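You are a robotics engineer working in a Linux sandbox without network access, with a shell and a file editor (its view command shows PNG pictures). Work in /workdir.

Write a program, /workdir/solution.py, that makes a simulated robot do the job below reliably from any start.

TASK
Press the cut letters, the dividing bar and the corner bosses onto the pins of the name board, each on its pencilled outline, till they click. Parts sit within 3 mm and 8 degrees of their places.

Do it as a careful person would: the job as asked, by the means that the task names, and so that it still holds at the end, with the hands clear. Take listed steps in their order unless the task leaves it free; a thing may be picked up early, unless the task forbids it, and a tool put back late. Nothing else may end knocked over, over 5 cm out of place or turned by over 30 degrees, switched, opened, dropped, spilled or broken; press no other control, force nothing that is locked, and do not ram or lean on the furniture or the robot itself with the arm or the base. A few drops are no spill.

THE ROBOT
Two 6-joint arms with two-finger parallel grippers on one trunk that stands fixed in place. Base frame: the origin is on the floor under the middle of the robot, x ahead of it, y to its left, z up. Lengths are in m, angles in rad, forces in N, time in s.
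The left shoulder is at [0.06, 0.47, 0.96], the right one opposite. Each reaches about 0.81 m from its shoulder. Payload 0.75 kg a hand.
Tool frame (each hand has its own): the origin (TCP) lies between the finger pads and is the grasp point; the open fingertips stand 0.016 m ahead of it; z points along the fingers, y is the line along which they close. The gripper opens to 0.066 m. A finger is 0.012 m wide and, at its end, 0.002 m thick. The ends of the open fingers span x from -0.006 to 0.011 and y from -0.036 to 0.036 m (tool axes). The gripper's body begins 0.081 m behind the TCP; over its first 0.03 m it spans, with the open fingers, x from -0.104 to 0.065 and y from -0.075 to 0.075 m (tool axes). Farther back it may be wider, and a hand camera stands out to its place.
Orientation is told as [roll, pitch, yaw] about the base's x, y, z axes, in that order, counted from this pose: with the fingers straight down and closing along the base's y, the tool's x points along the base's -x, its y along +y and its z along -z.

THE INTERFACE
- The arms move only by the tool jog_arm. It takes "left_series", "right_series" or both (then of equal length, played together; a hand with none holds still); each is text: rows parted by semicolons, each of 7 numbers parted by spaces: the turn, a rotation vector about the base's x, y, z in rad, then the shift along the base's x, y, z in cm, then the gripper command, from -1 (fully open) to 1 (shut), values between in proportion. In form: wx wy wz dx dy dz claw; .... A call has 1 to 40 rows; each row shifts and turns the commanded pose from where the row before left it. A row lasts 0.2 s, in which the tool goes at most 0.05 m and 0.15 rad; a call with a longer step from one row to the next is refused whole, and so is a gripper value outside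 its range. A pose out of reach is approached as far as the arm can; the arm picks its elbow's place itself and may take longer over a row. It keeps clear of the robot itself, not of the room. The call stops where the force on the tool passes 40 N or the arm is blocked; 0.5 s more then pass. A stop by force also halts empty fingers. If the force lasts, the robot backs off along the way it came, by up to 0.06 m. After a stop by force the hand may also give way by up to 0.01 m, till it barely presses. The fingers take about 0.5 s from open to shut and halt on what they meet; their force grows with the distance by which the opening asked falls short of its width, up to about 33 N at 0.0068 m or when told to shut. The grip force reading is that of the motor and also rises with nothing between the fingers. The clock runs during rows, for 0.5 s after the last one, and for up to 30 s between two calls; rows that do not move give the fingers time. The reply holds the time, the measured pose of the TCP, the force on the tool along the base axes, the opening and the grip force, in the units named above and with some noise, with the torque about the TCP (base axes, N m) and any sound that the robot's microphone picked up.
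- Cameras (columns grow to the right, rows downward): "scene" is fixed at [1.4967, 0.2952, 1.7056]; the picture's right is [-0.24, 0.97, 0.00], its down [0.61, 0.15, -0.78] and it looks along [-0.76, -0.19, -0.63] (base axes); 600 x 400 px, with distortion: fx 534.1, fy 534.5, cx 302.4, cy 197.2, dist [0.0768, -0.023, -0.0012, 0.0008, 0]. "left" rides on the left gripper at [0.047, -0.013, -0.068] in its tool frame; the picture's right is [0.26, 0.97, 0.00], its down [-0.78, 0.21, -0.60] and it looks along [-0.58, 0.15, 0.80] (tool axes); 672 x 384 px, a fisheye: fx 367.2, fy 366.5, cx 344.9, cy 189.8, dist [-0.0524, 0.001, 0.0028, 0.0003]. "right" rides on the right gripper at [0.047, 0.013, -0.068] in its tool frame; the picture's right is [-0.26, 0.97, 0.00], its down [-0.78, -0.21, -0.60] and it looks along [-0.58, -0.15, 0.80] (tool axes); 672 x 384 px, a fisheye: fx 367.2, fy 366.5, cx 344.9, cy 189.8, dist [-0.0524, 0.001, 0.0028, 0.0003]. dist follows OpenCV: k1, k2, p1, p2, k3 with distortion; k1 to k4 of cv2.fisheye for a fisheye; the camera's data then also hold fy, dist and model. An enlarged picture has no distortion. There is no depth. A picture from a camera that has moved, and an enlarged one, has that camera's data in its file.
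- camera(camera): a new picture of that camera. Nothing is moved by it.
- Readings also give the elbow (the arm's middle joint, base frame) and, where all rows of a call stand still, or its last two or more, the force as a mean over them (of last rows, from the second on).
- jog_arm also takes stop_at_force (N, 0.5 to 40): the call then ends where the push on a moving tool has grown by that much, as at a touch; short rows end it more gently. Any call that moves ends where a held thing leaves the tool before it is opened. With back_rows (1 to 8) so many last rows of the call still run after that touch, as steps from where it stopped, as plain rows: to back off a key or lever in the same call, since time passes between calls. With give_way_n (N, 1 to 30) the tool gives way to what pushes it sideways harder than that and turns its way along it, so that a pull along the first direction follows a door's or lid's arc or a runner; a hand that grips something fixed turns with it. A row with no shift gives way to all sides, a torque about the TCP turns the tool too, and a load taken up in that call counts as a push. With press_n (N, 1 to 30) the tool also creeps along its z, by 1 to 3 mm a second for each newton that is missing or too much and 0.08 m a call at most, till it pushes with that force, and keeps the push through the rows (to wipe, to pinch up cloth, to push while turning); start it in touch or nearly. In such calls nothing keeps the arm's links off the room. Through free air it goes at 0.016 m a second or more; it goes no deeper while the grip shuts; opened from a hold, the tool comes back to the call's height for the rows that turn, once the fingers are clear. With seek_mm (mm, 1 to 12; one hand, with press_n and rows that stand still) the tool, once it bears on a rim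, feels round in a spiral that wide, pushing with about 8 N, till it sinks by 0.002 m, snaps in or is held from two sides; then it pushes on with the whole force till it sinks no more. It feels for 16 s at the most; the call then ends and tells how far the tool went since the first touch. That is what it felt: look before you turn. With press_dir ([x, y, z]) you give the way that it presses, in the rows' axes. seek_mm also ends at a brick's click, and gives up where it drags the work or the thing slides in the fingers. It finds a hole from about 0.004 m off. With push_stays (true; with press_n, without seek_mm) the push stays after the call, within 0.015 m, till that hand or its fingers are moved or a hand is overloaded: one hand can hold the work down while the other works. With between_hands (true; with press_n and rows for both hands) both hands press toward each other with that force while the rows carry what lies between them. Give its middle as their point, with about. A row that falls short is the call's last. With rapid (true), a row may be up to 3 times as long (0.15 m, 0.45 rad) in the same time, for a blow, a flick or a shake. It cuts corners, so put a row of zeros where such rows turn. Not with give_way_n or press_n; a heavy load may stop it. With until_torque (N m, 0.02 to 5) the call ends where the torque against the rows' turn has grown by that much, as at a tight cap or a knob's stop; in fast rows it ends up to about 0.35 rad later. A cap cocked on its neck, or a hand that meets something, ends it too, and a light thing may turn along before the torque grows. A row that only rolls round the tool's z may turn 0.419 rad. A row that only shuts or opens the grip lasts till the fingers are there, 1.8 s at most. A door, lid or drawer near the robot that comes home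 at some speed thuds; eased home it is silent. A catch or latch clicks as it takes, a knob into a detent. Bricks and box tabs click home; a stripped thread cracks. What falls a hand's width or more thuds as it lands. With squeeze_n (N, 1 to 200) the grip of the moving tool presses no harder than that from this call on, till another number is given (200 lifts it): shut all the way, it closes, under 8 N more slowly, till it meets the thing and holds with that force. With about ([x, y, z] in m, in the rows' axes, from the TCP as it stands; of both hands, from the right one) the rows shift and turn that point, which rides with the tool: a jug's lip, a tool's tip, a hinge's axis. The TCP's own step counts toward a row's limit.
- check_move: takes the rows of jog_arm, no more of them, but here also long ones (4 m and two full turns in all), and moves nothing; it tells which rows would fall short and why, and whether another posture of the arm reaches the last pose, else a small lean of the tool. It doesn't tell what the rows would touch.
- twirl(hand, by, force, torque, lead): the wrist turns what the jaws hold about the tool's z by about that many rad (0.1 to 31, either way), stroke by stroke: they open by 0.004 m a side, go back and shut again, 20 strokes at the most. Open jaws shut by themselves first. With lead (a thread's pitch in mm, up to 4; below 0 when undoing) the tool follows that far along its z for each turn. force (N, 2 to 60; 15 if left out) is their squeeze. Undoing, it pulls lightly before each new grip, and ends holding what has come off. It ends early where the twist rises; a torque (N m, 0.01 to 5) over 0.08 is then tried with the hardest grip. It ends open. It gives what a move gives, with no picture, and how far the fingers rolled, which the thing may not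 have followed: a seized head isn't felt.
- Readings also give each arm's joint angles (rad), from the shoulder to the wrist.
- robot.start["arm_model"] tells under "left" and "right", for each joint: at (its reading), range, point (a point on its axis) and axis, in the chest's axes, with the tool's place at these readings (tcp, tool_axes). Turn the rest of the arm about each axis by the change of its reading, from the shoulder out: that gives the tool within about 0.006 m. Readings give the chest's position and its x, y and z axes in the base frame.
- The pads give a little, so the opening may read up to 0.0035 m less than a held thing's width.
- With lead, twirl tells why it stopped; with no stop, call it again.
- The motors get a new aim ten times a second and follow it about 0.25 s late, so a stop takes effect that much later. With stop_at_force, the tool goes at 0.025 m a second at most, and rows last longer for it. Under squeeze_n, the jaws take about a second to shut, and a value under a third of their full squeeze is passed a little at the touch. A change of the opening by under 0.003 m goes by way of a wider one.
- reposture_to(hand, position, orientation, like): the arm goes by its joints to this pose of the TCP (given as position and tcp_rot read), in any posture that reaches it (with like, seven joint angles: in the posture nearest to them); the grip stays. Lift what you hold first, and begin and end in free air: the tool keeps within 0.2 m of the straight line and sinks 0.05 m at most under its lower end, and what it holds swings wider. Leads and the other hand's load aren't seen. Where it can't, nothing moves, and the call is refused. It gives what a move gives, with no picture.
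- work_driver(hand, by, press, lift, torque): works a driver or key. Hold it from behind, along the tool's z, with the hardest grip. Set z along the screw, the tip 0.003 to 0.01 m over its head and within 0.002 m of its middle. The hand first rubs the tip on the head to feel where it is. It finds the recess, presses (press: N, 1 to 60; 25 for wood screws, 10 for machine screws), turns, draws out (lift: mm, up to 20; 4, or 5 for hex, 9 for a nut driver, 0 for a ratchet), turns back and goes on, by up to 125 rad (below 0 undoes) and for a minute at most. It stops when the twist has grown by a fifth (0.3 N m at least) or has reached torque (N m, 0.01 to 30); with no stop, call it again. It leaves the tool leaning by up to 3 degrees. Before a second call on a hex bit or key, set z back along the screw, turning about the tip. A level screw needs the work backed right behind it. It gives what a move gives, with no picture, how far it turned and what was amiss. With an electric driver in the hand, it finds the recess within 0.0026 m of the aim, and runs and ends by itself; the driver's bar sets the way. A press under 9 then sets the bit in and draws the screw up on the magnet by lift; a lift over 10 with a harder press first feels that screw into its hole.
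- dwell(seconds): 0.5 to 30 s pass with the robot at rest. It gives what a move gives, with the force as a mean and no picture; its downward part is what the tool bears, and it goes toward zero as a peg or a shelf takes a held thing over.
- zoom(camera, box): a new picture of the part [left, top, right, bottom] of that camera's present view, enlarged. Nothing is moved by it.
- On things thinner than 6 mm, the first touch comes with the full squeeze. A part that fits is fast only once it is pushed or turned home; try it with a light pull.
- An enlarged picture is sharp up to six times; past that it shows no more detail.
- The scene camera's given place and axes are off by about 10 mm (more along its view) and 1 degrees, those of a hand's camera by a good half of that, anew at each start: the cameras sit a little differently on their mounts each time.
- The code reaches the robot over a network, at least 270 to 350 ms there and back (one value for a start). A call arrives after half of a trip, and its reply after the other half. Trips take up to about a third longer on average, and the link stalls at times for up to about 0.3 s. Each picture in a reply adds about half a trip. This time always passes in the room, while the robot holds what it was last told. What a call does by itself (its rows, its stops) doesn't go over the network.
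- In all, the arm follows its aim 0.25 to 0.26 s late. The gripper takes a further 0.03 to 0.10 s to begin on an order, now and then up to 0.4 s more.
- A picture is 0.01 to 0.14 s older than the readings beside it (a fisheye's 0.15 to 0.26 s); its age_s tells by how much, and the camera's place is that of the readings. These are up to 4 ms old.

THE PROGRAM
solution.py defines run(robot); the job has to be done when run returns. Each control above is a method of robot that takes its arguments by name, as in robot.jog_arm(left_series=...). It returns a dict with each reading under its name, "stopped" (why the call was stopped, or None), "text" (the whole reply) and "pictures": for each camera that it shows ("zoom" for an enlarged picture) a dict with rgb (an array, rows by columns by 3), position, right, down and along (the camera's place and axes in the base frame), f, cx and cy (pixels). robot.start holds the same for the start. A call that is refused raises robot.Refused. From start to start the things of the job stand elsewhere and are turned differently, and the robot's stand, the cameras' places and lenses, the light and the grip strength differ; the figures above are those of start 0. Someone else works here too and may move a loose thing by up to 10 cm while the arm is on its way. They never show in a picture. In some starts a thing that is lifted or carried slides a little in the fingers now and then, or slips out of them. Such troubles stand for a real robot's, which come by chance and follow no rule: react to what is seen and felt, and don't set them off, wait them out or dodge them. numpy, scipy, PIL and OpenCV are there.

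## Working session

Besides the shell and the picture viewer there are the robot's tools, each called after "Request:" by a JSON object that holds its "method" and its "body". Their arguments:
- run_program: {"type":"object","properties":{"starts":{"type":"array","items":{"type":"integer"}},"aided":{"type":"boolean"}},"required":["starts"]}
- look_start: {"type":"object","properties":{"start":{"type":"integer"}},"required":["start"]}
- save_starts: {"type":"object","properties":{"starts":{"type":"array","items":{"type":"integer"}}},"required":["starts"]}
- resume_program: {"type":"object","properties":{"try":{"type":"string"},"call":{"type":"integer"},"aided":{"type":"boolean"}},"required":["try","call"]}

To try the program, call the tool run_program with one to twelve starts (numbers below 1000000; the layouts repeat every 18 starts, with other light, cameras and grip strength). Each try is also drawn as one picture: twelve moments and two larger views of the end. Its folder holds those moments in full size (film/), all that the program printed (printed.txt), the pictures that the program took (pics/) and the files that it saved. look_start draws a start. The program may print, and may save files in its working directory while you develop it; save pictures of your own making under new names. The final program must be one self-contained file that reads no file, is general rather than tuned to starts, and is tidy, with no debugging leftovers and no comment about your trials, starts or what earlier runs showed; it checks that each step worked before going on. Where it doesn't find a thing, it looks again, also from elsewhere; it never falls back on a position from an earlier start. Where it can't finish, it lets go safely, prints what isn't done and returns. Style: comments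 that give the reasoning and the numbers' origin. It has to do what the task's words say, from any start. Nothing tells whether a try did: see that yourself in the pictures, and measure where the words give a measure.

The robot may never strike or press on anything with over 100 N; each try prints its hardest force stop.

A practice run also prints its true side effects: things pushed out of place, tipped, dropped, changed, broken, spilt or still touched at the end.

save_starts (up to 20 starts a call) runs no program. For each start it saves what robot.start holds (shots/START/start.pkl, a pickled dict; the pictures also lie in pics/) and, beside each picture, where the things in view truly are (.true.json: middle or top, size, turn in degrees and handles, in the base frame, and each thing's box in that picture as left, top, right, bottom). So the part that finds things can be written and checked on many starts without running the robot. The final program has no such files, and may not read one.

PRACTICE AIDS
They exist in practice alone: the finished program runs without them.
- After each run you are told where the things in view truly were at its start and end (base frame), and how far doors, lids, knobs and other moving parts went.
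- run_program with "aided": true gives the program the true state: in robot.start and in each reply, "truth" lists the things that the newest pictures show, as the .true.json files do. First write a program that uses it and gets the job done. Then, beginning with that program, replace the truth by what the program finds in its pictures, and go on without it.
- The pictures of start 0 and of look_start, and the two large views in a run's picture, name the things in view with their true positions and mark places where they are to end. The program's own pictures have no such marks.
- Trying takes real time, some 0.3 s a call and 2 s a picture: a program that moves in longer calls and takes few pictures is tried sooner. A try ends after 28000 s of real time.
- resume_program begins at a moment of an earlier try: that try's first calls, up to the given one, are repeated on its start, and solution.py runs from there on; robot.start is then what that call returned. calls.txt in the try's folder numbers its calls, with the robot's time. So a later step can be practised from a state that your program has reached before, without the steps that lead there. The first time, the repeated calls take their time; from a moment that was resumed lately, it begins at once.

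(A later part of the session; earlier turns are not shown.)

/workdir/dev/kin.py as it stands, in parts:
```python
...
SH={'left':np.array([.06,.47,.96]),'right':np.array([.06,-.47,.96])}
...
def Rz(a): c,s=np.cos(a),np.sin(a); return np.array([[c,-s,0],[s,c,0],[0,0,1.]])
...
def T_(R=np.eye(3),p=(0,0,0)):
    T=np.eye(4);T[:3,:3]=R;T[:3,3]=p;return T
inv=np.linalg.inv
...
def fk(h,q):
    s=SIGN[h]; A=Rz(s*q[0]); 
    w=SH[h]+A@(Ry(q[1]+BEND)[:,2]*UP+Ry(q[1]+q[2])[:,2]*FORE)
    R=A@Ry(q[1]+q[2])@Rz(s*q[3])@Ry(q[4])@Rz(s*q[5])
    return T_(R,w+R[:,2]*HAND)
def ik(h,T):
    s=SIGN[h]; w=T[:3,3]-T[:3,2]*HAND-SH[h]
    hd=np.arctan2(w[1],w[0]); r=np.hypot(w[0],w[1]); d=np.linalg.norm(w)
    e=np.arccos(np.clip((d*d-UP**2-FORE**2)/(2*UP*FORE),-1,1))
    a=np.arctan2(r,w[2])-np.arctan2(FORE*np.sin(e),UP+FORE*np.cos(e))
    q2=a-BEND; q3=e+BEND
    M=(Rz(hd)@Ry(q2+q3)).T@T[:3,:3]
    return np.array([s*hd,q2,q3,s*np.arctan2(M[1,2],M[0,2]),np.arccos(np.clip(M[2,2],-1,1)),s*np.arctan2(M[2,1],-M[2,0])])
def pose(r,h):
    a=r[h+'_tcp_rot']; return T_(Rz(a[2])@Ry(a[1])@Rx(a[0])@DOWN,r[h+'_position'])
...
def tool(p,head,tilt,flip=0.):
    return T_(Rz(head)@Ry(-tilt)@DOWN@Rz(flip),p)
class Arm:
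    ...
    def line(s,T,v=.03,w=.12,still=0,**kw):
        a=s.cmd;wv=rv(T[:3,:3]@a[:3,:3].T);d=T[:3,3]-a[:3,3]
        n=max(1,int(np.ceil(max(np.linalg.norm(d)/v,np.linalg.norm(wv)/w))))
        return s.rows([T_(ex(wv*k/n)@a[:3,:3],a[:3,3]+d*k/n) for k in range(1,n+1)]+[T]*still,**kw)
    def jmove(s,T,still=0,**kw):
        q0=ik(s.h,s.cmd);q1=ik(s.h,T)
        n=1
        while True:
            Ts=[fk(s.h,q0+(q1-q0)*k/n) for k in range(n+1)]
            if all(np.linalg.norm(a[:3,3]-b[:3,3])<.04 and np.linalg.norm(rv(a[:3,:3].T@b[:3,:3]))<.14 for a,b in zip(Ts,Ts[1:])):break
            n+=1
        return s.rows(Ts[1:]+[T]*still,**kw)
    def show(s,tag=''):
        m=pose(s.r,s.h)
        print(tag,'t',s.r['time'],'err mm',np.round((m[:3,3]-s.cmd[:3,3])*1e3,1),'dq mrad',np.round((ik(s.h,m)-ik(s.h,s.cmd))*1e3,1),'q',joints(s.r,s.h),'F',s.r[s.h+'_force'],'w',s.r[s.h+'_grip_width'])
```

```bash
cd /workdir; head -78 runs/003_start1/printed.txt | sed 's/ q \[.*\] F/ F/; s/ w 0.*//' | cut -c1-130; ls runs/003_start1 runs/003_start1/pics; python3 -c "
import cv2,numpy as np,glob
f=sorted(glob.glob('runs/003_start1/pics/*.png'))[3:]
print(f)
ims=[cv2.imread(x) for x in f]
def fit(a):
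    c=np.zeros((600,600,3),np.uint8);s=600/max(a.shape[:2]);a=cv2.resize(a,None,fx=s,fy=s,interpolation=cv2.INTER_AREA);c[:a.shape[0],:a.shape[1]]=a;return c
ims=[fit(ims[i]) for i in (1,2,3,6,7,8)]
cv2.imwrite('v/a.png',np.vstack([np.hstack(ims[:3]),np.hstack(ims[3:])]))
"
```

```text
still t 1.3 err mm [0.2 0.1 0. ] dq mrad [ 0.4 -0.5  0.7 -1.6 -1.7 -1.4] F [-0.9, 0.9, -0.3]
still t 2.7 err mm [0.2 0.1 0.1] dq mrad [ 0.4 -0.6  0.4 -1.6 -1.4 -1.4] F [0.0, 0.2, -0.7]
moved t 5.1 err mm [-2.   1.9  5.4] dq mrad [ -3.  -19.9  18.1  12.4 -10.6 -15.2] F [1.8, -1.2, 3.9]
still t 6.6 err mm [-2.4  1.8  5. ] dq mrad [ -2.3 -20.1  19.9  11.4 -12.2 -13.8] F [1.7, -1.5, 3.1]
still t 9.6 err mm [-3.  2.  4.] dq mrad [ -2.1 -19.1  20.4  12.5  -9.6 -13.8] F [0.4, -0.2, 3.1]
ax0 1 t 10.6 err mm [-5.3  1.9 -0.4] dq mrad [ -0.8 -15.6  28.2  18.7 -14.  -23. ] F [-8.1, 3.9, 1.2]
ax0 1 t 11.7 err mm [-4.9  0.8 -0.7] dq mrad [  0.8 -13.1  26.   16.5 -16.3 -19.8] F [-8.3, 4.8, 0.9]
ax0 1 t 12.7 err mm [-4.5  1.2 -0.8] dq mrad [ -0.4 -13.2  27.5  18.1 -19.6 -22.3] F [-8.5, 4.7, -0.2]
ax0 1 t 13.7 err mm [-4.6  0.6 -0.7] dq mrad [  0.8 -12.7  26.4  16.5 -18.9 -19.8] F [-8.3, 4.4, -1.0]
ax0 1 t 14.7 err mm [-4.7  1.2 -0.7] dq mrad [ -0.3 -13.9  28.5  17.9 -19.8 -21.9] F [-8.1, 4.5, 0.1]
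ax0 1 t 15.8 err mm [-4.2  1.2 -0.8] dq mrad [ -0.9 -12.6  26.7  18.7 -19.2 -23.1] F [-8.9, 5.0, -0.7]
ax0 1 t 16.8 err mm [-3.9  1.2 -0.8] dq mrad [ -1.2 -11.9  25.5  19.2 -18.7 -23.9] F [-8.4, 4.8, 0.2]
ax0 -1 t 17.8 err mm [-1.8  1.2 -0.7] dq mrad [ -3.7  -6.8  16.5  22.3 -14.8 -28.6] F [-2.5, 1.9, 0.3]
ax0 -1 t 18.8 err mm [-0.5  1.5 -1.3] dq mrad [ -5.2  -2.5  10.5  21.3 -11.2 -25.7] F [4.1, -1.7, 2.0]
ax0 -1 t 19.8 err mm [ 0.5  0.9 -2.2] dq mrad [ -5.9   2.6   4.8  25.4  -9.7 -29.2] F [3.9, -1.8, 1.5]
ax0 -1 t 20.8 err mm [-0.6  1.2 -5.7] dq mrad [ -5.    7.6   5.7  23.2  -6.6 -25.5] F [7.0, -2.6, 0.9]
ax0 -1 t 21.9 err mm [-0.7  1.5 -7.9] dq mrad [ -5.1  12.    4.6  21.6  -4.9 -25.8] F [6.4, -3.0, 0.4]
ax0 -1 t 22.9 err mm [ -1.4   2.  -11.2] dq mrad [ -5.7  16.7   6.7  24.9  -5.8 -29.3] F [8.1, -3.7, -0.5]
ax0 -1 t 23.9 err mm [ -1.7   1.8 -13.2] dq mrad [ -4.5  20.5   6.8  21.5  -6.7 -25.2] F [8.0, -4.7, -0.9]
ax0 -1 t 25.0 err mm [ -1.3   2.9 -15.8] dq mrad [ -7.1  25.6   6.1  25.2  -6.2 -30.7] F [8.9, -4.4, 0.0]
ax0 -1 t 26.0 err mm [ -1.1   2.8 -16.8] dq mrad [ -7.3  29.1   2.4  25.8  -2.  -31.3] F [9.6, -5.0, -1.3]
ax0 -1 t 27.1 err mm [ -1.3   2.7 -16.4] dq mrad [ -6.3  27.6   4.4  22.2  -4.6 -25.6] F [8.8, -5.8, -2.0]
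ax0 -1 t 28.1 err mm [ -1.5   3.  -15.8] dq mrad [ -6.7  25.7   5.5  23.   -3.9 -26.6] F [9.6, -5.4, -2.0]
ax0 -1 t 29.1 err mm [ -1.7   3.1 -16.2] dq mrad [ -6.7  25.9   7.   23.1  -5.6 -26.7] F [9.8, -5.4, -2.7]
ax0 1 t 30.1 err mm [ -3.8   3.1 -16. ] dq mrad [ -4.   20.   17.   19.  -11.5 -20.7] F [1.4, -0.8, -3.7]
ax0 1 t 31.1 err mm [ -5.7   2.9 -15.6] dq mrad [ -1.7  15.   23.7  18.4 -13.2 -20. ] F [-1.2, 1.0, -4.1]
ax0 1 t 32.1 err mm [ -4.2   2.5 -11.8] dq mrad [ -2.8  10.4  20.1  19.3 -13.  -21.7] F [-4.8, 3.0, -3.9]
ax0 1 t 33.2 err mm [-4.5  2.2 -9.6] dq mrad [ -2.3   5.3  21.9  21.  -13.6 -24.6] F [-4.7, 2.8, -1.8]
ax0 1 t 34.2 err mm [-4.   1.6 -6.5] dq mrad [ -1.8   0.8  19.7  20.  -11.9 -23.4] F [-6.1, 2.0, -1.4]
ax1 1 t 35.2 err mm [-3.   1.2 -6.2] dq mrad [ -2.2   3.4  14.2  20.8  -8.9 -24.6] F [-0.8, 0.4, -0.2]
ax1 1 t 36.3 err mm [-1.9  0.3 -6.2] dq mrad [ -1.9   6.9   9.2  20.4  -9.3 -23.9] F [1.5, -1.6, 0.0]
ax1 1 t 37.3 err mm [-1.8 -0.9 -6.3] dq mrad [ -0.1   9.7   3.9  20.6  -4.9 -22.7] F [5.6, -3.7, 0.6]
ax1 1 t 38.3 err mm [-2.3 -0.7 -8.5] dq mrad [  0.5  12.7   6.1  17.5  -6.9 -19.4] F [5.8, -3.7, 0.2]
ax1 1 t 39.4 err mm [-1.5  0.1 -9.1] dq mrad [ -2.   15.    3.7  20.8  -4.7 -24.5] F [6.3, -3.8, 0.5]
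ax1 1 t 40.5 err mm [ -1.9   0.1 -10.9] dq mrad [ -1.2  18.2   3.5  18.5  -3.8 -21. ] F [5.8, -5.4, -0.3]
ax1 1 t 41.5 err mm [ -1.9   0.9 -12.3] dq mrad [ -3.   19.7   6.   22.3  -6.7 -26.9] F [7.5, -4.5, -0.9]
ax1 -1 t 42.5 err mm [ -2.1   3.  -12.5] dq mrad [ -6.8  16.5  12.3  26.8  -9.7 -30.8] F [5.8, -2.3, -0.6]
ax1 -1 t 43.5 err mm [ -2.8   3.6 -12.4] dq mrad [ -7.1  13.6  16.6  27.2 -11.3 -31.3] F [0.1, 1.0, -1.7]
ax1 -1 t 44.6 err mm [ -3.4   4.3 -12. ] dq mrad [ -7.7  10.4  20.5  28.  -12.  -32.4] F [-0.5, 1.6, -1.5]
ax1 -1 t 45.6 err mm [ -4.5   3.9 -11.8] dq mrad [ -5.9   7.7  24.7  26.8 -14.6 -30.5] F [-4.4, 2.9, -2.4]
ax1 -1 t 46.7 err mm [-3.9  3.1 -9.1] dq mrad [ -4.7   3.7  23.9  23.7 -16.9 -25.9] F [-4.7, 3.7, -2.0]
ax1 -1 t 47.7 err mm [-3.2  3.1 -7.2] dq mrad [ -4.9   1.6  21.   20.3 -13.9 -23.8] F [-6.6, 3.9, -1.7]
ax1 -1 t 48.7 err mm [-3.8  3.6 -6.4] dq mrad [ -5.3  -2.5  25.7  21.9 -16.7 -26.4] F [-5.3, 3.3, -2.6]
ax1 -1 t 49.8 err mm [-3.3  3.5 -4.7] dq mrad [ -5.9  -4.6  23.6  23.8 -14.5 -29.4] F [-6.9, 3.9, -1.3]
ax1 -1 t 50.8 err mm [-3.2  3.5 -3.4] dq mrad [ -6.1  -7.4  24.6  24.4 -15.8 -27.5] F [-6.2, 5.0, -0.8]
ax1 -1 t 51.8 err mm [-2.8  3.3 -0.8] dq mrad [ -6.4 -11.5  23.4  25.6 -14.6 -29.7] F [-7.8, 6.1, 0.1]
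ax1 -1 t 52.8 err mm [-2.4  3.1  0. ] dq mrad [ -5.8 -11.8  21.3  21.4 -13.2 -26.2] F [-7.3, 6.1, 0.1]
ax1 -1 t 53.9 err mm [-3.1  3.2 -0.3] dq mrad [ -5.1 -13.2  24.9  20.  -15.4 -24.3] F [-7.9, 5.0, -0.3]
ax1 1 t 54.9 err mm [-3.   1.1 -0.3] dq mrad [ -1.8  -9.6  18.7  18.8 -12.8 -22.2] F [-5.3, 3.0, 0.2]
ax1 1 t 55.9 err mm [-2.7 -0.3 -0.1] dq mrad [  0.4  -6.9  13.5  16.2 -10.1 -18.2] F [-2.7, 1.0, 1.0]
ax1 1 t 56.9 err mm [-1.9 -0.5 -0.8] dq mrad [ -0.2  -3.3   9.5  17.4  -8.7 -19.8] F [3.2, -2.9, 2.2]
ax1 1 t 57.9 err mm [-1.4 -0.5 -1.5] dq mrad [ -0.8  -0.4   6.4  18.1  -6.5 -19.3] F [3.5, -3.7, 1.9]
ax1 1 t 58.9 err mm [-1.7 -0.4 -3.4] dq mrad [ -0.7   3.    6.3  18.7  -5.6 -21.4] F [4.2, -3.2, 2.2]
ax2 1 t 59.9 err mm [-1.9  0.  -6.1] dq mrad [ -1.3   6.4  10.3  19.  -12.1 -22. ] F [3.4, -3.0, 0.6]
ax2 1 t 61.0 err mm [-2.3  0.4 -8.5] dq mrad [ -1.5   9.2  13.9  19.2 -16.5 -22.3] F [2.1, -1.9, -1.8]
ax2 1 t 62.1 err mm [ -2.9   1.  -10.9] dq mrad [ -2.   12.   16.1  19.7 -16.5 -23. ] F [-0.5, -1.4, -1.7]
ax2 1 t 63.2 err mm [ -3.4   1.4 -13.4] dq mrad [ -2.2  15.8  16.7  19.9 -14.8 -23.3] F [-0.8, 0.2, -2.7]
ax2 1 t 64.3 err mm [ -4.4   2.1 -16. ] dq mrad [ -2.3  18.   20.2  20.1 -14.6 -23.5] F [-2.0, 0.3, -4.2]
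ax2 1 t 65.3 err mm [ -4.7   2.3 -17.9] dq mrad [ -2.3  21.   20.6  20.  -14.1 -23.4] F [-2.6, 0.8, -4.7]
ax2 1 t 66.3 err mm [ -4.2   2.1 -18.6] dq mrad [ -2.1  24.1  17.3  17.3 -11.7 -19. ] F [-2.0, 1.0, -4.0]
ax2 -1 t 67.3 err mm [ -4.    2.  -16.1] dq mrad [ -2.1  20.3  14.9  17.5  -7.7 -19.3] F [1.1, -1.6, -2.5]
ax2 -1 t 68.5 err mm [ -3.4   1.8 -13. ] dq mrad [ -2.5  16.5  11.   18.1  -2.8 -20.2] F [3.1, -1.2, -1.8]
ax2 -1 t 69.5 err mm [ -2.3   1.1 -10.1] dq mrad [ -3.4  13.6   7.7  23.8  -3.8 -27.8] F [3.7, -3.7, 0.7]
ax2 -1 t 70.5 err mm [-1.9  0.8 -7.2] dq mrad [ -2.8   8.8   7.4  20.9  -4.6 -24.9] F [3.4, -1.8, 0.9]
ax2 -1 t 71.5 err mm [-1.5  0.6 -4.9] dq mrad [ -2.9   5.6   5.3  21.2  -2.3 -25.3] F [5.1, -3.3, 0.7]
ax2 -1 t 72.6 err mm [-1.4  0.6 -3.4] dq mrad [ -3.    2.1   7.7  21.4  -6.2 -25.6] F [4.7, -3.8, 1.0]
ax2 -1 t 73.6 err mm [-1.4  0.7 -1.7] dq mrad [ -3.2  -1.3   7.9  21.8  -5.  -26.2] F [4.3, -2.7, 1.9]
ax2 -1 t 74.6 err mm [-0.6  0.5  0.1] dq mrad [ -3.8  -3.1   5.7  22.7  -5.1 -27.6] F [0.8, -1.0, 2.3]
ax2 -1 t 75.6 err mm [-0.2  0.2  2.2] dq mrad [ -3.7  -5.9   3.8  22.8  -3.3 -27.6] F [3.2, -2.3, 2.8]
ax2 -1 t 76.6 err mm [-0.5  0.2  3.3] dq mrad [ -3.3  -9.2   6.6  22.4  -5.8 -27. ] F [2.5, -1.0, 2.4]
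ax2 -1 t 77.6 err mm [-0.6  0.4  4.5] dq mrad [ -3.5 -11.7   6.2  23.   -2.9 -27.9] F [0.3, 0.7, 3.5]
ax2 -1 t 78.6 err mm [0. 0. 4.] dq mrad [ -3.5  -9.4   5.2  23.1  -6.2 -28. ] F [1.4, -1.2, 3.2]
ax2 1 t 79.7 err mm [-0.9  0.3  1. ] dq mrad [ -3.   -6.3  10.   22.2 -11.2 -26.6] F [3.3, -2.4, 1.0]
ax2 1 t 80.7 err mm [-1.2  0.5 -1.5] dq mrad [ -3.   -2.7  12.6  21.9 -15.4 -26.4] F [1.5, -0.9, -0.1]
ax2 1 t 81.8 err mm [-2.   0.9 -4.3] dq mrad [ -2.8   0.7  15.4  21.6 -16.5 -25.8] F [-0.7, 0.3, -0.6]
ax2 1 t 82.8 err mm [-2.5  1.3 -7.1] dq mrad [ -3.    4.8  16.9  21.7 -17.2 -25.9] F [-1.3, 2.1, -2.1]
ax2 1 t 83.8 err mm [-3.2  1.8 -9.3] dq mrad [ -3.1   7.   19.9  21.7 -18.3 -26. ] F [-3.4, 1.2, -2.2]
[0, 0, 672, 384] 0.43 times; it has an f, cx and cy of its own {'position': array([0.4544, 0.202 , 0.9211]), 'right': array([ 0.33
runs/003_start1:
calls.txt
film
film.png
log.pkl
pics
printed.txt
solution.py

runs/003_start1/pics:
000_left.json
000_left.png
000_right.json
000_right.png
000_scene.json
000_scene.png
094_zoom.json
094_zoom.png
095_zoom.json
095_zoom.png
096_zoom.json
096_zoom.png
097_zoom.json
097_zoom.png
098_zoom.json
098_zoom.png
101_left.json
101_left.png
102_scene.json
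102_scene.png
103_zoom.json
103_zoom.png
104_zoom.json
104_zoom.png
['runs/003_start1/pics/094_zoom.png', 'runs/003_start1/pics/095_zoom.png', 'runs/003_start1/pics/096_zoom.png', 'runs/003_start1/pics/097_zoom.png', 'runs/003_start1/pics/098_zoom.png', 'runs/003_start1/pics/101_left.png', 'runs/003_start1/pics/102_scene.png', 'runs/003_start1/pics/103_zoom.png', 'runs/003_start1/pics/104_zoom.png']
```

View /workdir/v/a.png

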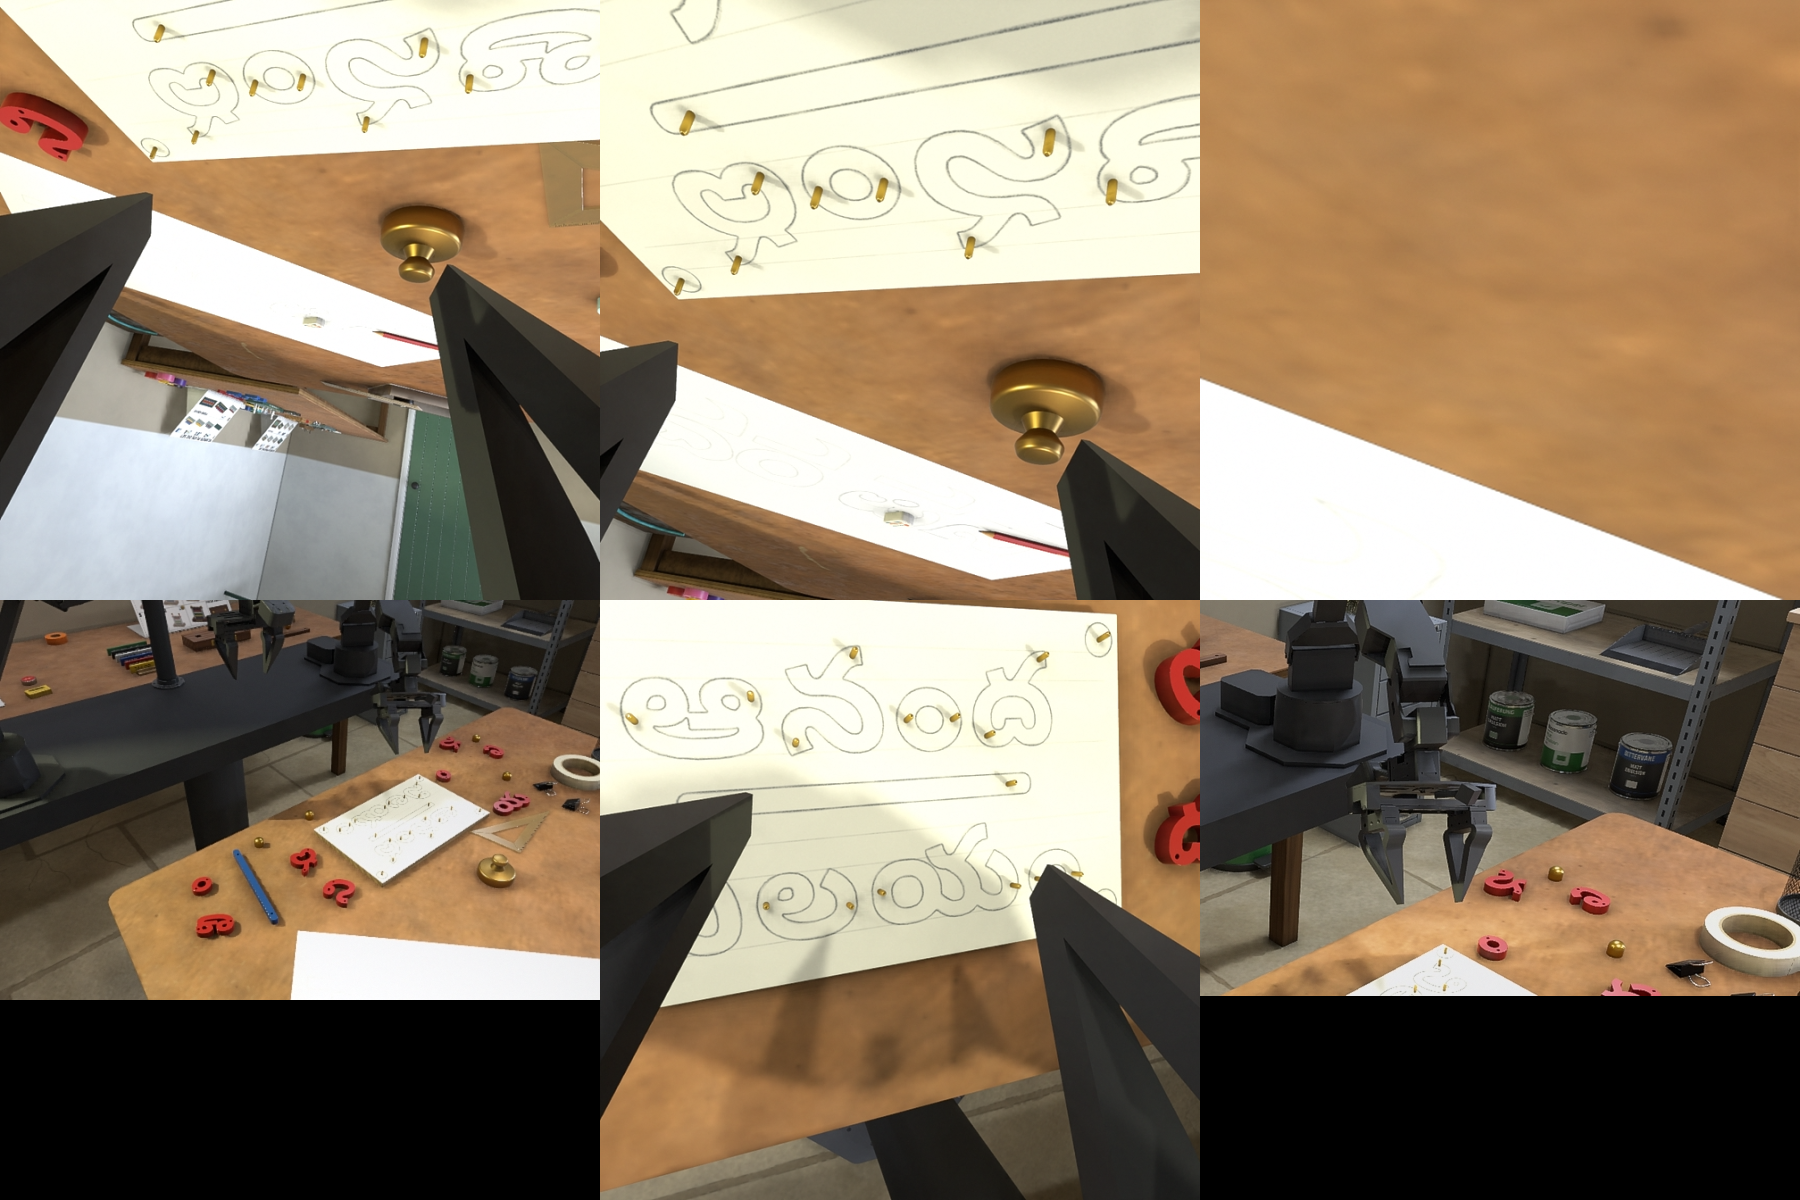

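```bash
cd /workdir/dev; cat >> kin.py <<'E'
CAMM={}
def campose(p): return T_(np.column_stack([p['right'],p['down'],p['along']]),p['position'])
def ortho(T):
    u,_,v=np.linalg.svd(T[:3,:3]);return T_(u@v,T[:3,3])
def raw_px(p,n):
    n=np.atleast_2d(n);r=np.linalg.norm(n,axis=1)+1e-9;k=p['dist']
    if p['model']=='fisheye':
        t=np.arctan(r);s=t*(1+k[0]*t**2+k[1]*t**4+k[2]*t**6+k[3]*t**8)/r
    else: s=1+k[0]*r**2+k[1]*r**4
    return n*s[:,None]*[p['f'],p['fy']]+[p['cx'],p['cy']]
def zoomn(robot,cam,c,hw):
    p=robot.start['pictures'][cam];H,W=p['rgb'].shape[:2];c=np.array(c)
    hh=hw*(2/3 if cam=='scene' else 1)
    b=raw_px(p,[c-[hw,hh],c+[hw,hh]]).ravel()
    b=[int(np.clip(round(v),0,m)) for v,m in zip(b,(W,H,W,H))]
    return robot.zoom(camera=cam,box=b)['pictures']['zoom']
def mount(robot,h): return inv(pose(robot.start,h))@ortho(campose(robot.start['pictures'][h]))
def zoomat(robot,cam,C,P,size):
    v=inv(C)@np.append(P,1);return zoomn(robot,cam,v[:2]/v[2],size/2/v[2])
E
cat > e2.py <<'E'
def run(robot):
    np.set_printoptions(suppress=True,linewidth=200)
    t0=time.time()
    tr=robot.start['truth'];D=[]
    S=ortho(campose(robot.start['pictures']['scene']))
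    B=np.array(tr[0]['centre'])
    for h,s in (('left',1),('right',-1)):
        a=Arm(robot,h);M=mount(robot,h);home=a.cmd.copy()
        def snap(tag,pic):
            D.append(dict(tag=tag,h=h,r={k:v for k,v in a.r.items() if k not in('truth','text')},cmd=a.cmd.copy(),pic=pic))
        def head(p): return np.arctan2(p[1]-SH[h][1],p[0]-SH[h][0])
        # letters from above: plain grip, camera over the letter
        for i,t in enumerate(tr):
            if t['name'] not in('cut letter','dividing bar','corner boss') or (t['centre'][1]-B[1])*s<0:continue
            P=np.array(t['centre']);hd=head(P);u=np.array([np.cos(hd),np.sin(hd),0])
            bar='bar' in t['name']
            T=tool(P-u*.05+[0,0,.15 if bar else .09],hd+s*.25,np.radians(28),0)@T_(Rz(np.pi))
            q=ik(h,T);q[5]=np.clip(q[5],-2.95,2.95);T=fk(h,q)
            if np.linalg.norm(T[:3,3]-T[:3,2]*HAND-SH[h])>.6: print('far',i)
            if abs(q[5]-ik(h,a.cmd)[5])>4:print('spin',i)
            a.jmove(T,still=3);a.show('part %d'%i)
            snap('part%d'%i,zoomat(robot,h,pose(a.r,h)@M,P,.24 if bar else .11))
        for j,(p,tl,off) in enumerate([((.50,.22,.95),30,.25),((.53,.14,.87),35,.3),((.56,.24,.86),30,.5),((.50,.2,.84),30,.2)] if s>0 else [((.44,-.02,.93),35,.25),((.48,0.02,.86),38,.3)]):
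            T=tool(p,head(p)+s*off,np.radians(tl),np.pi)
            a.g=-1
            a.jmove(T,still=3);a.show('board %d'%j)
            snap('b%d'%j,zoomn(robot,h,(0,-.1),.7))
            for c in((-.3,-.3),(.3,-.3),(0,.15)):snap('b%d'%j,zoomn(robot,h,c,.33))
            if j==1:
                snap('side',zoomat(robot,'scene',S,pose(a.r,h)[:3,3]+[-.05,.04*s,.04],.4))
        if s>0:
            # side view of the hand, closing line along the scene camera's view
            T=tool((.45,.15,.85),np.arctan2(S[1,0],S[0,0])+np.pi,0.,0)
            a.jmove(T,still=3);a.show('side')
            snap('side',zoomat(robot,'scene',S,pose(a.r,h)[:3,3]+[0,0,.07],.33))
            a.g=1;a.line(a.cmd,still=4)
            snap('side',zoomat(robot,'scene',S,pose(a.r,h)[:3,3]+[0,0,.07],.33))
            snap('shut',zoomn(robot,h,(0,0),.6))
            a.g=-1
        a.jmove(tool((.33,s*.4,1.0),0,0))
    pickle.dump(D,open('D.pkl','wb'));print('real',time.time()-t0,len(D))
E
cat kin.py e2.py > ../solution.py
```

```text
(no output)
```

Request:
{"method": "run_program", "body": {"starts": [1], "aided": true}}

```text
start 1: the program ran to its end; ended at 89 s after 65 calls; force stops 0; side effects: none; picture: runs/004_start1/film.png
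truly, at the start (base frame, m): name board middle [0.564, 0.143, 0.75], turned -89.0 degrees; cut letter middle [0.554, -0.292, 0.746], turned -121.0 degrees; cut letter middle [0.423, 0.479, 0.746], turned -84.0 degrees; cut letter middle [0.464, -0.268, 0.746], turned 107.0 degrees; cut letter middle [0.53, -0.084, 0.746], turned -94.0 degrees; cut letter middle [0.624, -0.086, 0.746], turned 116.0 degrees; cut letter middle [0.51, 0.53, 0.746], turned 179.0 degrees; cut letter middle [0.656, 0.37, 0.746], turned 83.0 degrees; cut letter middle [0.503, 0.347, 0.746], turned 155.0 degrees; dividing bar middle [0.517, -0.193, 0.746], turned -11.0 degrees; corner boss middle [0.43, -0.124, 0.748], turned 133.0 degrees; corner boss middle [0.425, 0.007, 0.748], turned -59.0 degrees; corner boss middle [0.595, 0.458, 0.748], turned 73.0 degrees; corner boss middle [0.442, 0.553, 0.748], turned -22.0 degrees; clip jaw middle [0.67, 0.487, 0.754], turned to -0.0 degrees (shut 0.0, open 40.0); set square middle [0.693, 0.326, 0.741], turned 102.0 degrees
truly, at the end (base frame, m): name board middle [0.564, 0.143, 0.75], turned -89.0 degrees; cut letter middle [0.554, -0.292, 0.746], turned -121.0 degrees; cut letter middle [0.423, 0.479, 0.746], turned -84.0 degrees; cut letter middle [0.464, -0.268, 0.746], turned 107.0 degrees; cut letter middle [0.53, -0.084, 0.746], turned -94.0 degrees; cut letter middle [0.624, -0.086, 0.746], turned 116.0 degrees; cut letter middle [0.51, 0.53, 0.746], turned 179.0 degrees; cut letter middle [0.656, 0.37, 0.746], turned 83.0 degrees; cut letter middle [0.503, 0.347, 0.746], turned 155.0 degrees; dividing bar middle [0.517, -0.193, 0.746], turned -11.0 degrees; corner boss middle [0.43, -0.124, 0.748], turned 133.0 degrees;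 corner boss middle [0.425, 0.007, 0.748], turned -59.0 degrees; corner boss middle [0.595, 0.458, 0.748], turned 73.0 degrees; corner boss middle [0.442, 0.553, 0.748], turned -22.0 degrees; clip jaw middle [0.67, 0.487, 0.754], turned to -0.0 degrees (shut 0.0, open 40.0); binder clip middle [0.675, 0.485, 0.748], turned 160.0 degrees
truly, parts that move: clip jaw turns from 0 (shut) to 40 (open) degrees: -0 at the start, -0 to -0 on the way, -0 at the end
.2] q [ 0.089  0.387  1.885 -0.339  0.463 -2.555] F [-4.6, -0.2, 2.6] w 0.0661
part 13 t 20.4 err mm [-1.7 -2.4 -1.9] dq mrad [   8.9    9.   -24.   142.6   50.9 -142.2] q [-0.112  0.059  2.438 -0.634  0.279 -2.217] F [4.4, 0.0, -3.3] w 0.0661
board 0 t 24.5 err mm [-2.2  2.3  2.2] dq mrad [  1.4   1.4 -19.5   2.6  49.1  -2.8] q [ 0.578  0.251  1.686 -0.237  0.745 -2.688] F [-6.1, 4.8, -1.9] w 0.0661
board 1 t 28.7 err mm [-2.2  2.9 -1.5] dq mrad [  0.1   5.5 -19.9  30.9  52.3 -28.6] q [ 0.684  0.553  1.534 -0.415  0.557 -2.464] F [-0.8, 1.5, 2.7] w 0.0661
board 2 t 33.1 err mm [-2.  -1.  -0.1] dq mrad [  0.4   6.6 -22.6  39.1  38.4 -43. ] q [ 0.534  0.553  1.534 -0.447  0.691 -2.25 ] F [2.4, -1.4, 1.0] w 0.0661
board 3 t 37.5 err mm [ -4.2   3.9 -13.8] dq mrad [  1.6  33.  -27.5  24.5  64.4 -19.3] q [ 0.599  0.492  1.768 -0.3    0.459 -2.646] F [7.5, -6.1, -3.8] w 0.0661
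side t 43.1 err mm [-1.   4.   0.7] dq mrad [-11.5   3.2  -8.1  17.7  27.6 -23.2] q [ 0.675  0.646  1.314  0.017  1.204 -1.557] F [-8.5, 6.9, 0.2] w 0.0661
part 1 t 57.2 err mm [-7.  -2.3 -8.2] dq mrad [ 10.7  18.2 -16.9   5.9  67.    6.4] q [ 0.417  0.394  1.929 -0.396  0.445 -2.484] F [6.8, 2.8, -3.4] w 0.0658
part 3 t 59.6 err mm [-2.9 -4.1  0.5] dq mrad [  5.4   0.3 -23.5  65.8  77.6 -60.4] q [ 0.545  0.202  2.217 -0.522  0.353 -2.342] F [4.7, 3.6, -3.7] w 0.0658
part 4 t 62.6 err mm [-1.5 -5.1  4. ] dq mrad [  3.4  -6.1 -13.8 -18.7  58.1  18.1] q [ 0.74   0.585  1.545 -0.293  0.597 -2.621] F [-5.2, -5.8, 0.8] w 0.0658
part 5 t 65.2 err mm [-3.4 -1.7  2.9] dq mrad [  7.5   0.8 -20.1 -17.9  53.7  13.8] q [ 0.648  0.829  1.084 -0.218  0.801 -2.721] F [-9.9, -7.2, 1.0] w 0.0658
part 9 t 68.1 err mm [-5.2 -1.7 -8.7] dq mrad [ 13.1  23.4 -20.3 -17.   62.6  17.6] q [ 0.618  0.304  1.833 -0.291  0.62  -2.615] F [7.2, 4.9, -1.3] w 0.0658
part 10 t 70.6 err mm [ 0.3 -4.4 10. ] dq mrad [  1.7 -22.2 -16.9  17.   69.  -19.4] q [ 0.817  0.305  2.005 -0.415  0.422 -2.475] F [0.0, 0.7, 3.2] w 0.0658
part 11 t 73.3 err mm [-1.2 -6.   5.4] dq mrad [  4.3 -13.5  -4.8 -21.7  52.9  22. ] q [ 0.972  0.552  1.59  -0.304  0.579 -2.609] F [-4.7, -8.4, 0.6] w 0.0658
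board 0 t 75.8 err mm [ -5.8  -3.6 -18.2] dq mrad [ 10.6  32.9 -16.4  -8.7  58.8   9.9] q [ 0.941  0.534  1.396 -0.3    0.719 -2.642] F [1.1, -0.2, -5.0] w 0.0658
board 1 t 79.7 err mm [-6.4 -3.8  2. ] dq mrad [  9.4  -6.8 -11.4  11.   66.5 -10.5] q [ 0.941  0.768  1.182 -0.401  0.651 -2.508] F [-5.0, -8.1, 1.4] w 0.0658
real 106.1426100730896 42
```

```bash
cd /workdir/dev; cat > vz.py <<'E'
import cv2,numpy as np
def grid(ims,fn,n=4,s=450,rgb=True,labels=None):
    out=[]
    for i,a in enumerate(ims):
        if a.ndim==2:a=np.dstack([a]*3)
        c=np.zeros((s,s,3),np.uint8);k=s/max(a.shape[:2]);a=cv2.resize(a,(int(a.shape[1]*k),int(a.shape[0]*k)),interpolation=cv2.INTER_AREA if k<1 else cv2.INTER_CUBIC);c[:a.shape[0],:a.shape[1]]=a[...,::-1] if rgb else a
        cv2.putText(c,str(labels[i] if labels else i),(4,16),0,.5,(255,255,0),1);out.append(c)
    while len(out)%n:out.append(np.zeros((s,s,3),np.uint8))
    cv2.imwrite(fn,np.vstack([np.hstack(out[i:i+n]) for i in range(0,len(out),n)]))
E
python3 -c "
from vz import *;import pickle
D=pickle.load(open('../runs/004_start1/D.pkl','rb'))
print([(i,d['tag']) for i,d in enumerate(D)])
P=[d for d in D if d['tag'].startswith('part')]
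grid([d['pic']['rgb'] for d in P],'../v/a.png',5,340,labels=[d['tag'] for d in P])
P=[d for d in D if d['tag'] in('side','shut')]
grid([d['pic']['rgb'] for d in P],'../v/b.png',3,600)
"
```

```text
[(0, 'part2'), (1, 'part6'), (2, 'part7'), (3, 'part8'), (4, 'part12'), (5, 'part13'), (6, 'b0'), (7, 'b0'), (8, 'b0'), (9, 'b0'), (10, 'b1'), (11, 'b1'), (12, 'b1'), (13, 'b1'), (14, 'side'), (15, 'b2'), (16, 'b2'), (17, 'b2'), (18, 'b2'), (19, 'b3'), (20, 'b3'), (21, 'b3'), (22, 'b3'), (23, 'side'), (24, 'side'), (25, 'shut'), (26, 'part1'), (27, 'part3'), (28, 'part4'), (29, 'part5'), (30, 'part9'), (31, 'part10'), (32, 'part11'), (33, 'b0'), (34, 'b0'), (35, 'b0'), (36, 'b0'), (37, 'b1'), (38, 'b1'), (39, 'b1'), (40, 'b1'), (41, 'side')]
```

View /workdir/v/a.png

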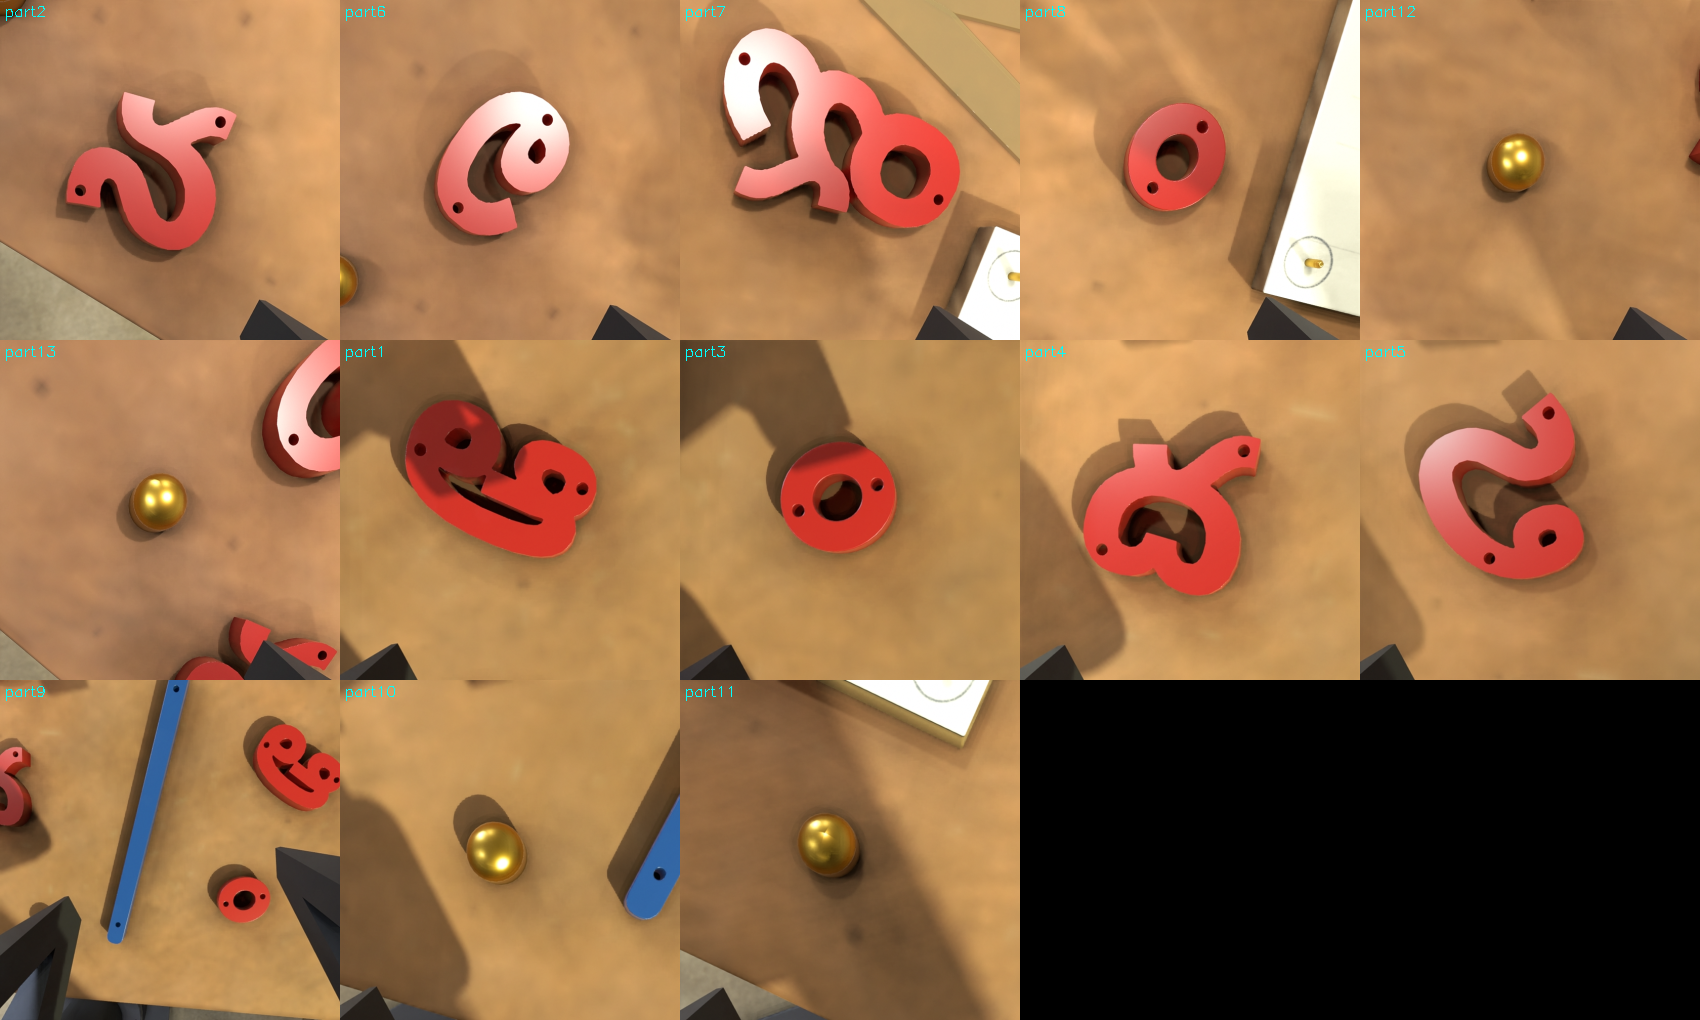

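View /workdir/v/b.png

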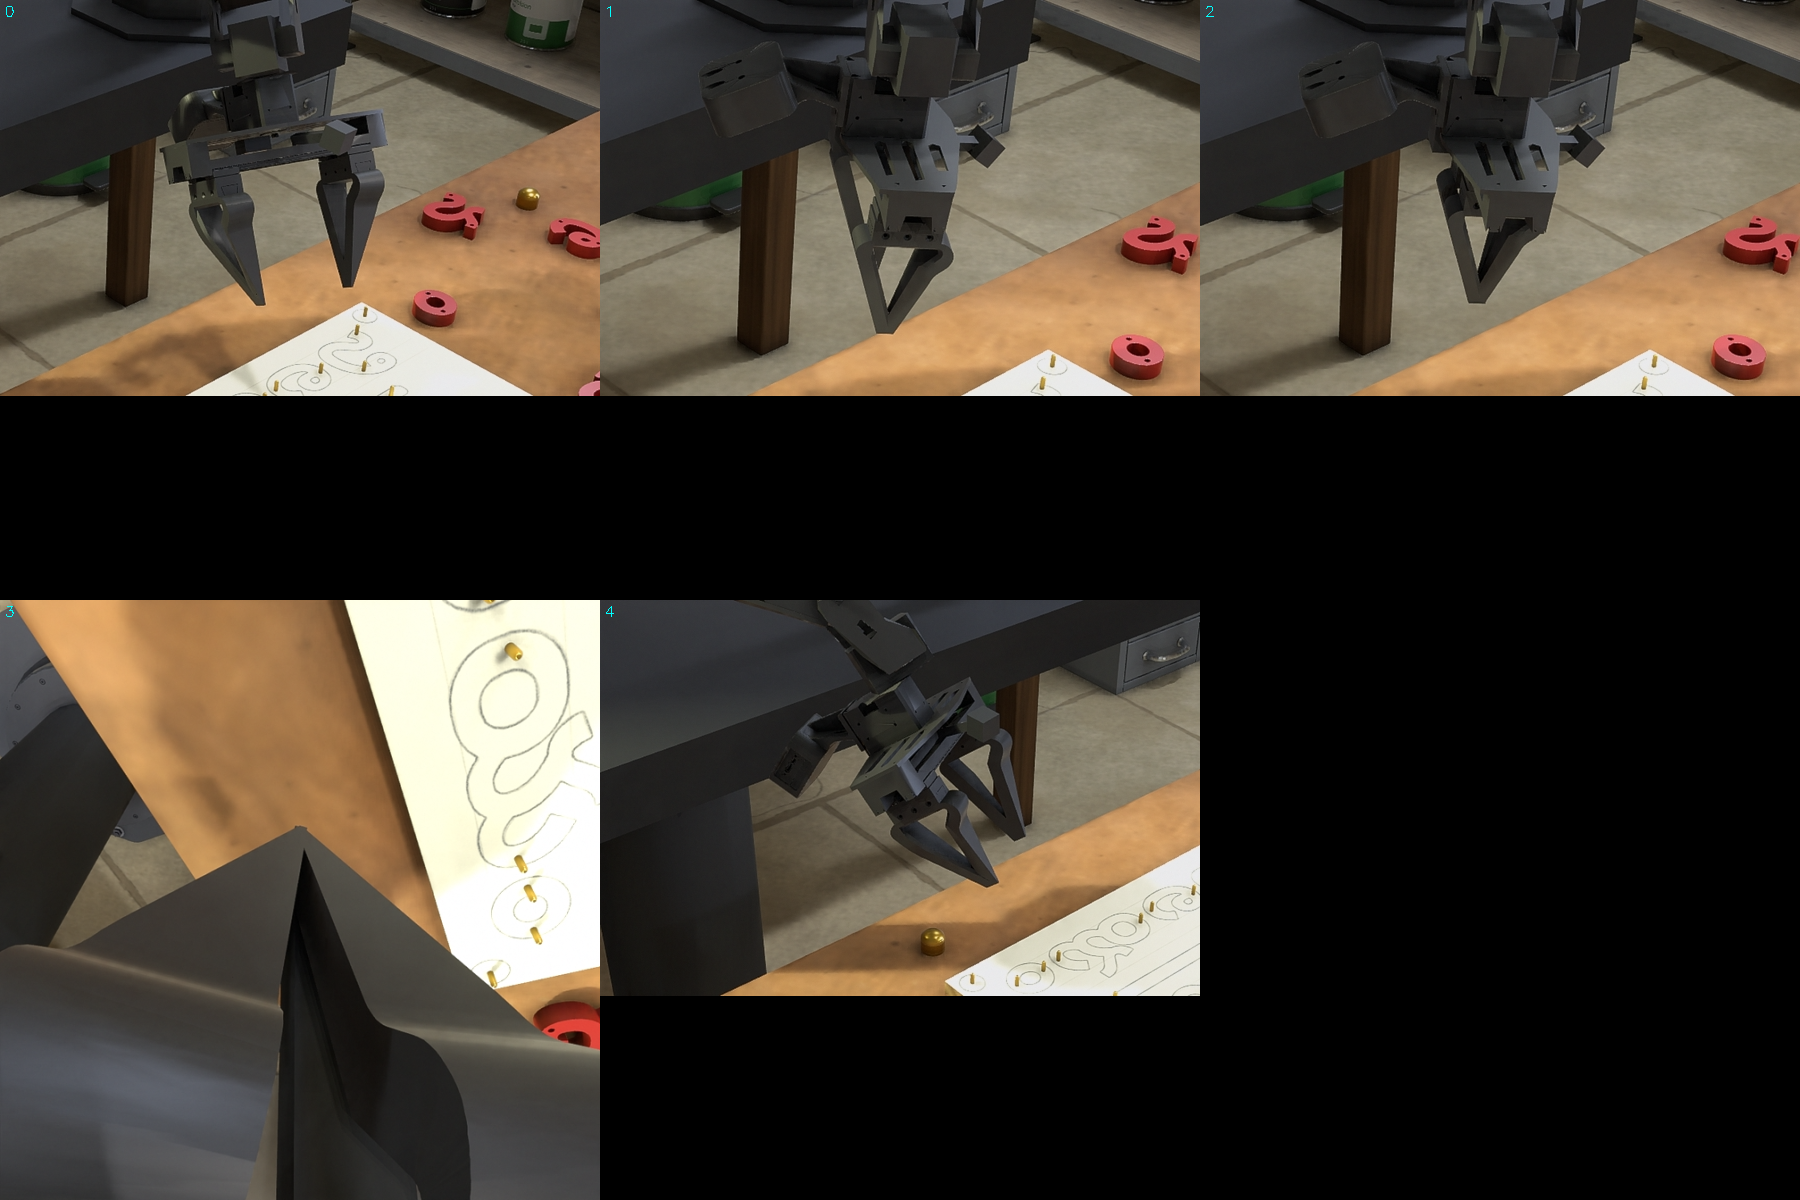

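```bash
cd /workdir/dev; python3 -c "
from vz import *;import pickle
D=pickle.load(open('../runs/004_start1/D.pkl','rb'))
I=[6,10,15,19,33,37]
grid([D[i]['pic']['rgb'] for i in I],'../v/a.png',3,560,labels=I)
"
```

```text
(no output)
```

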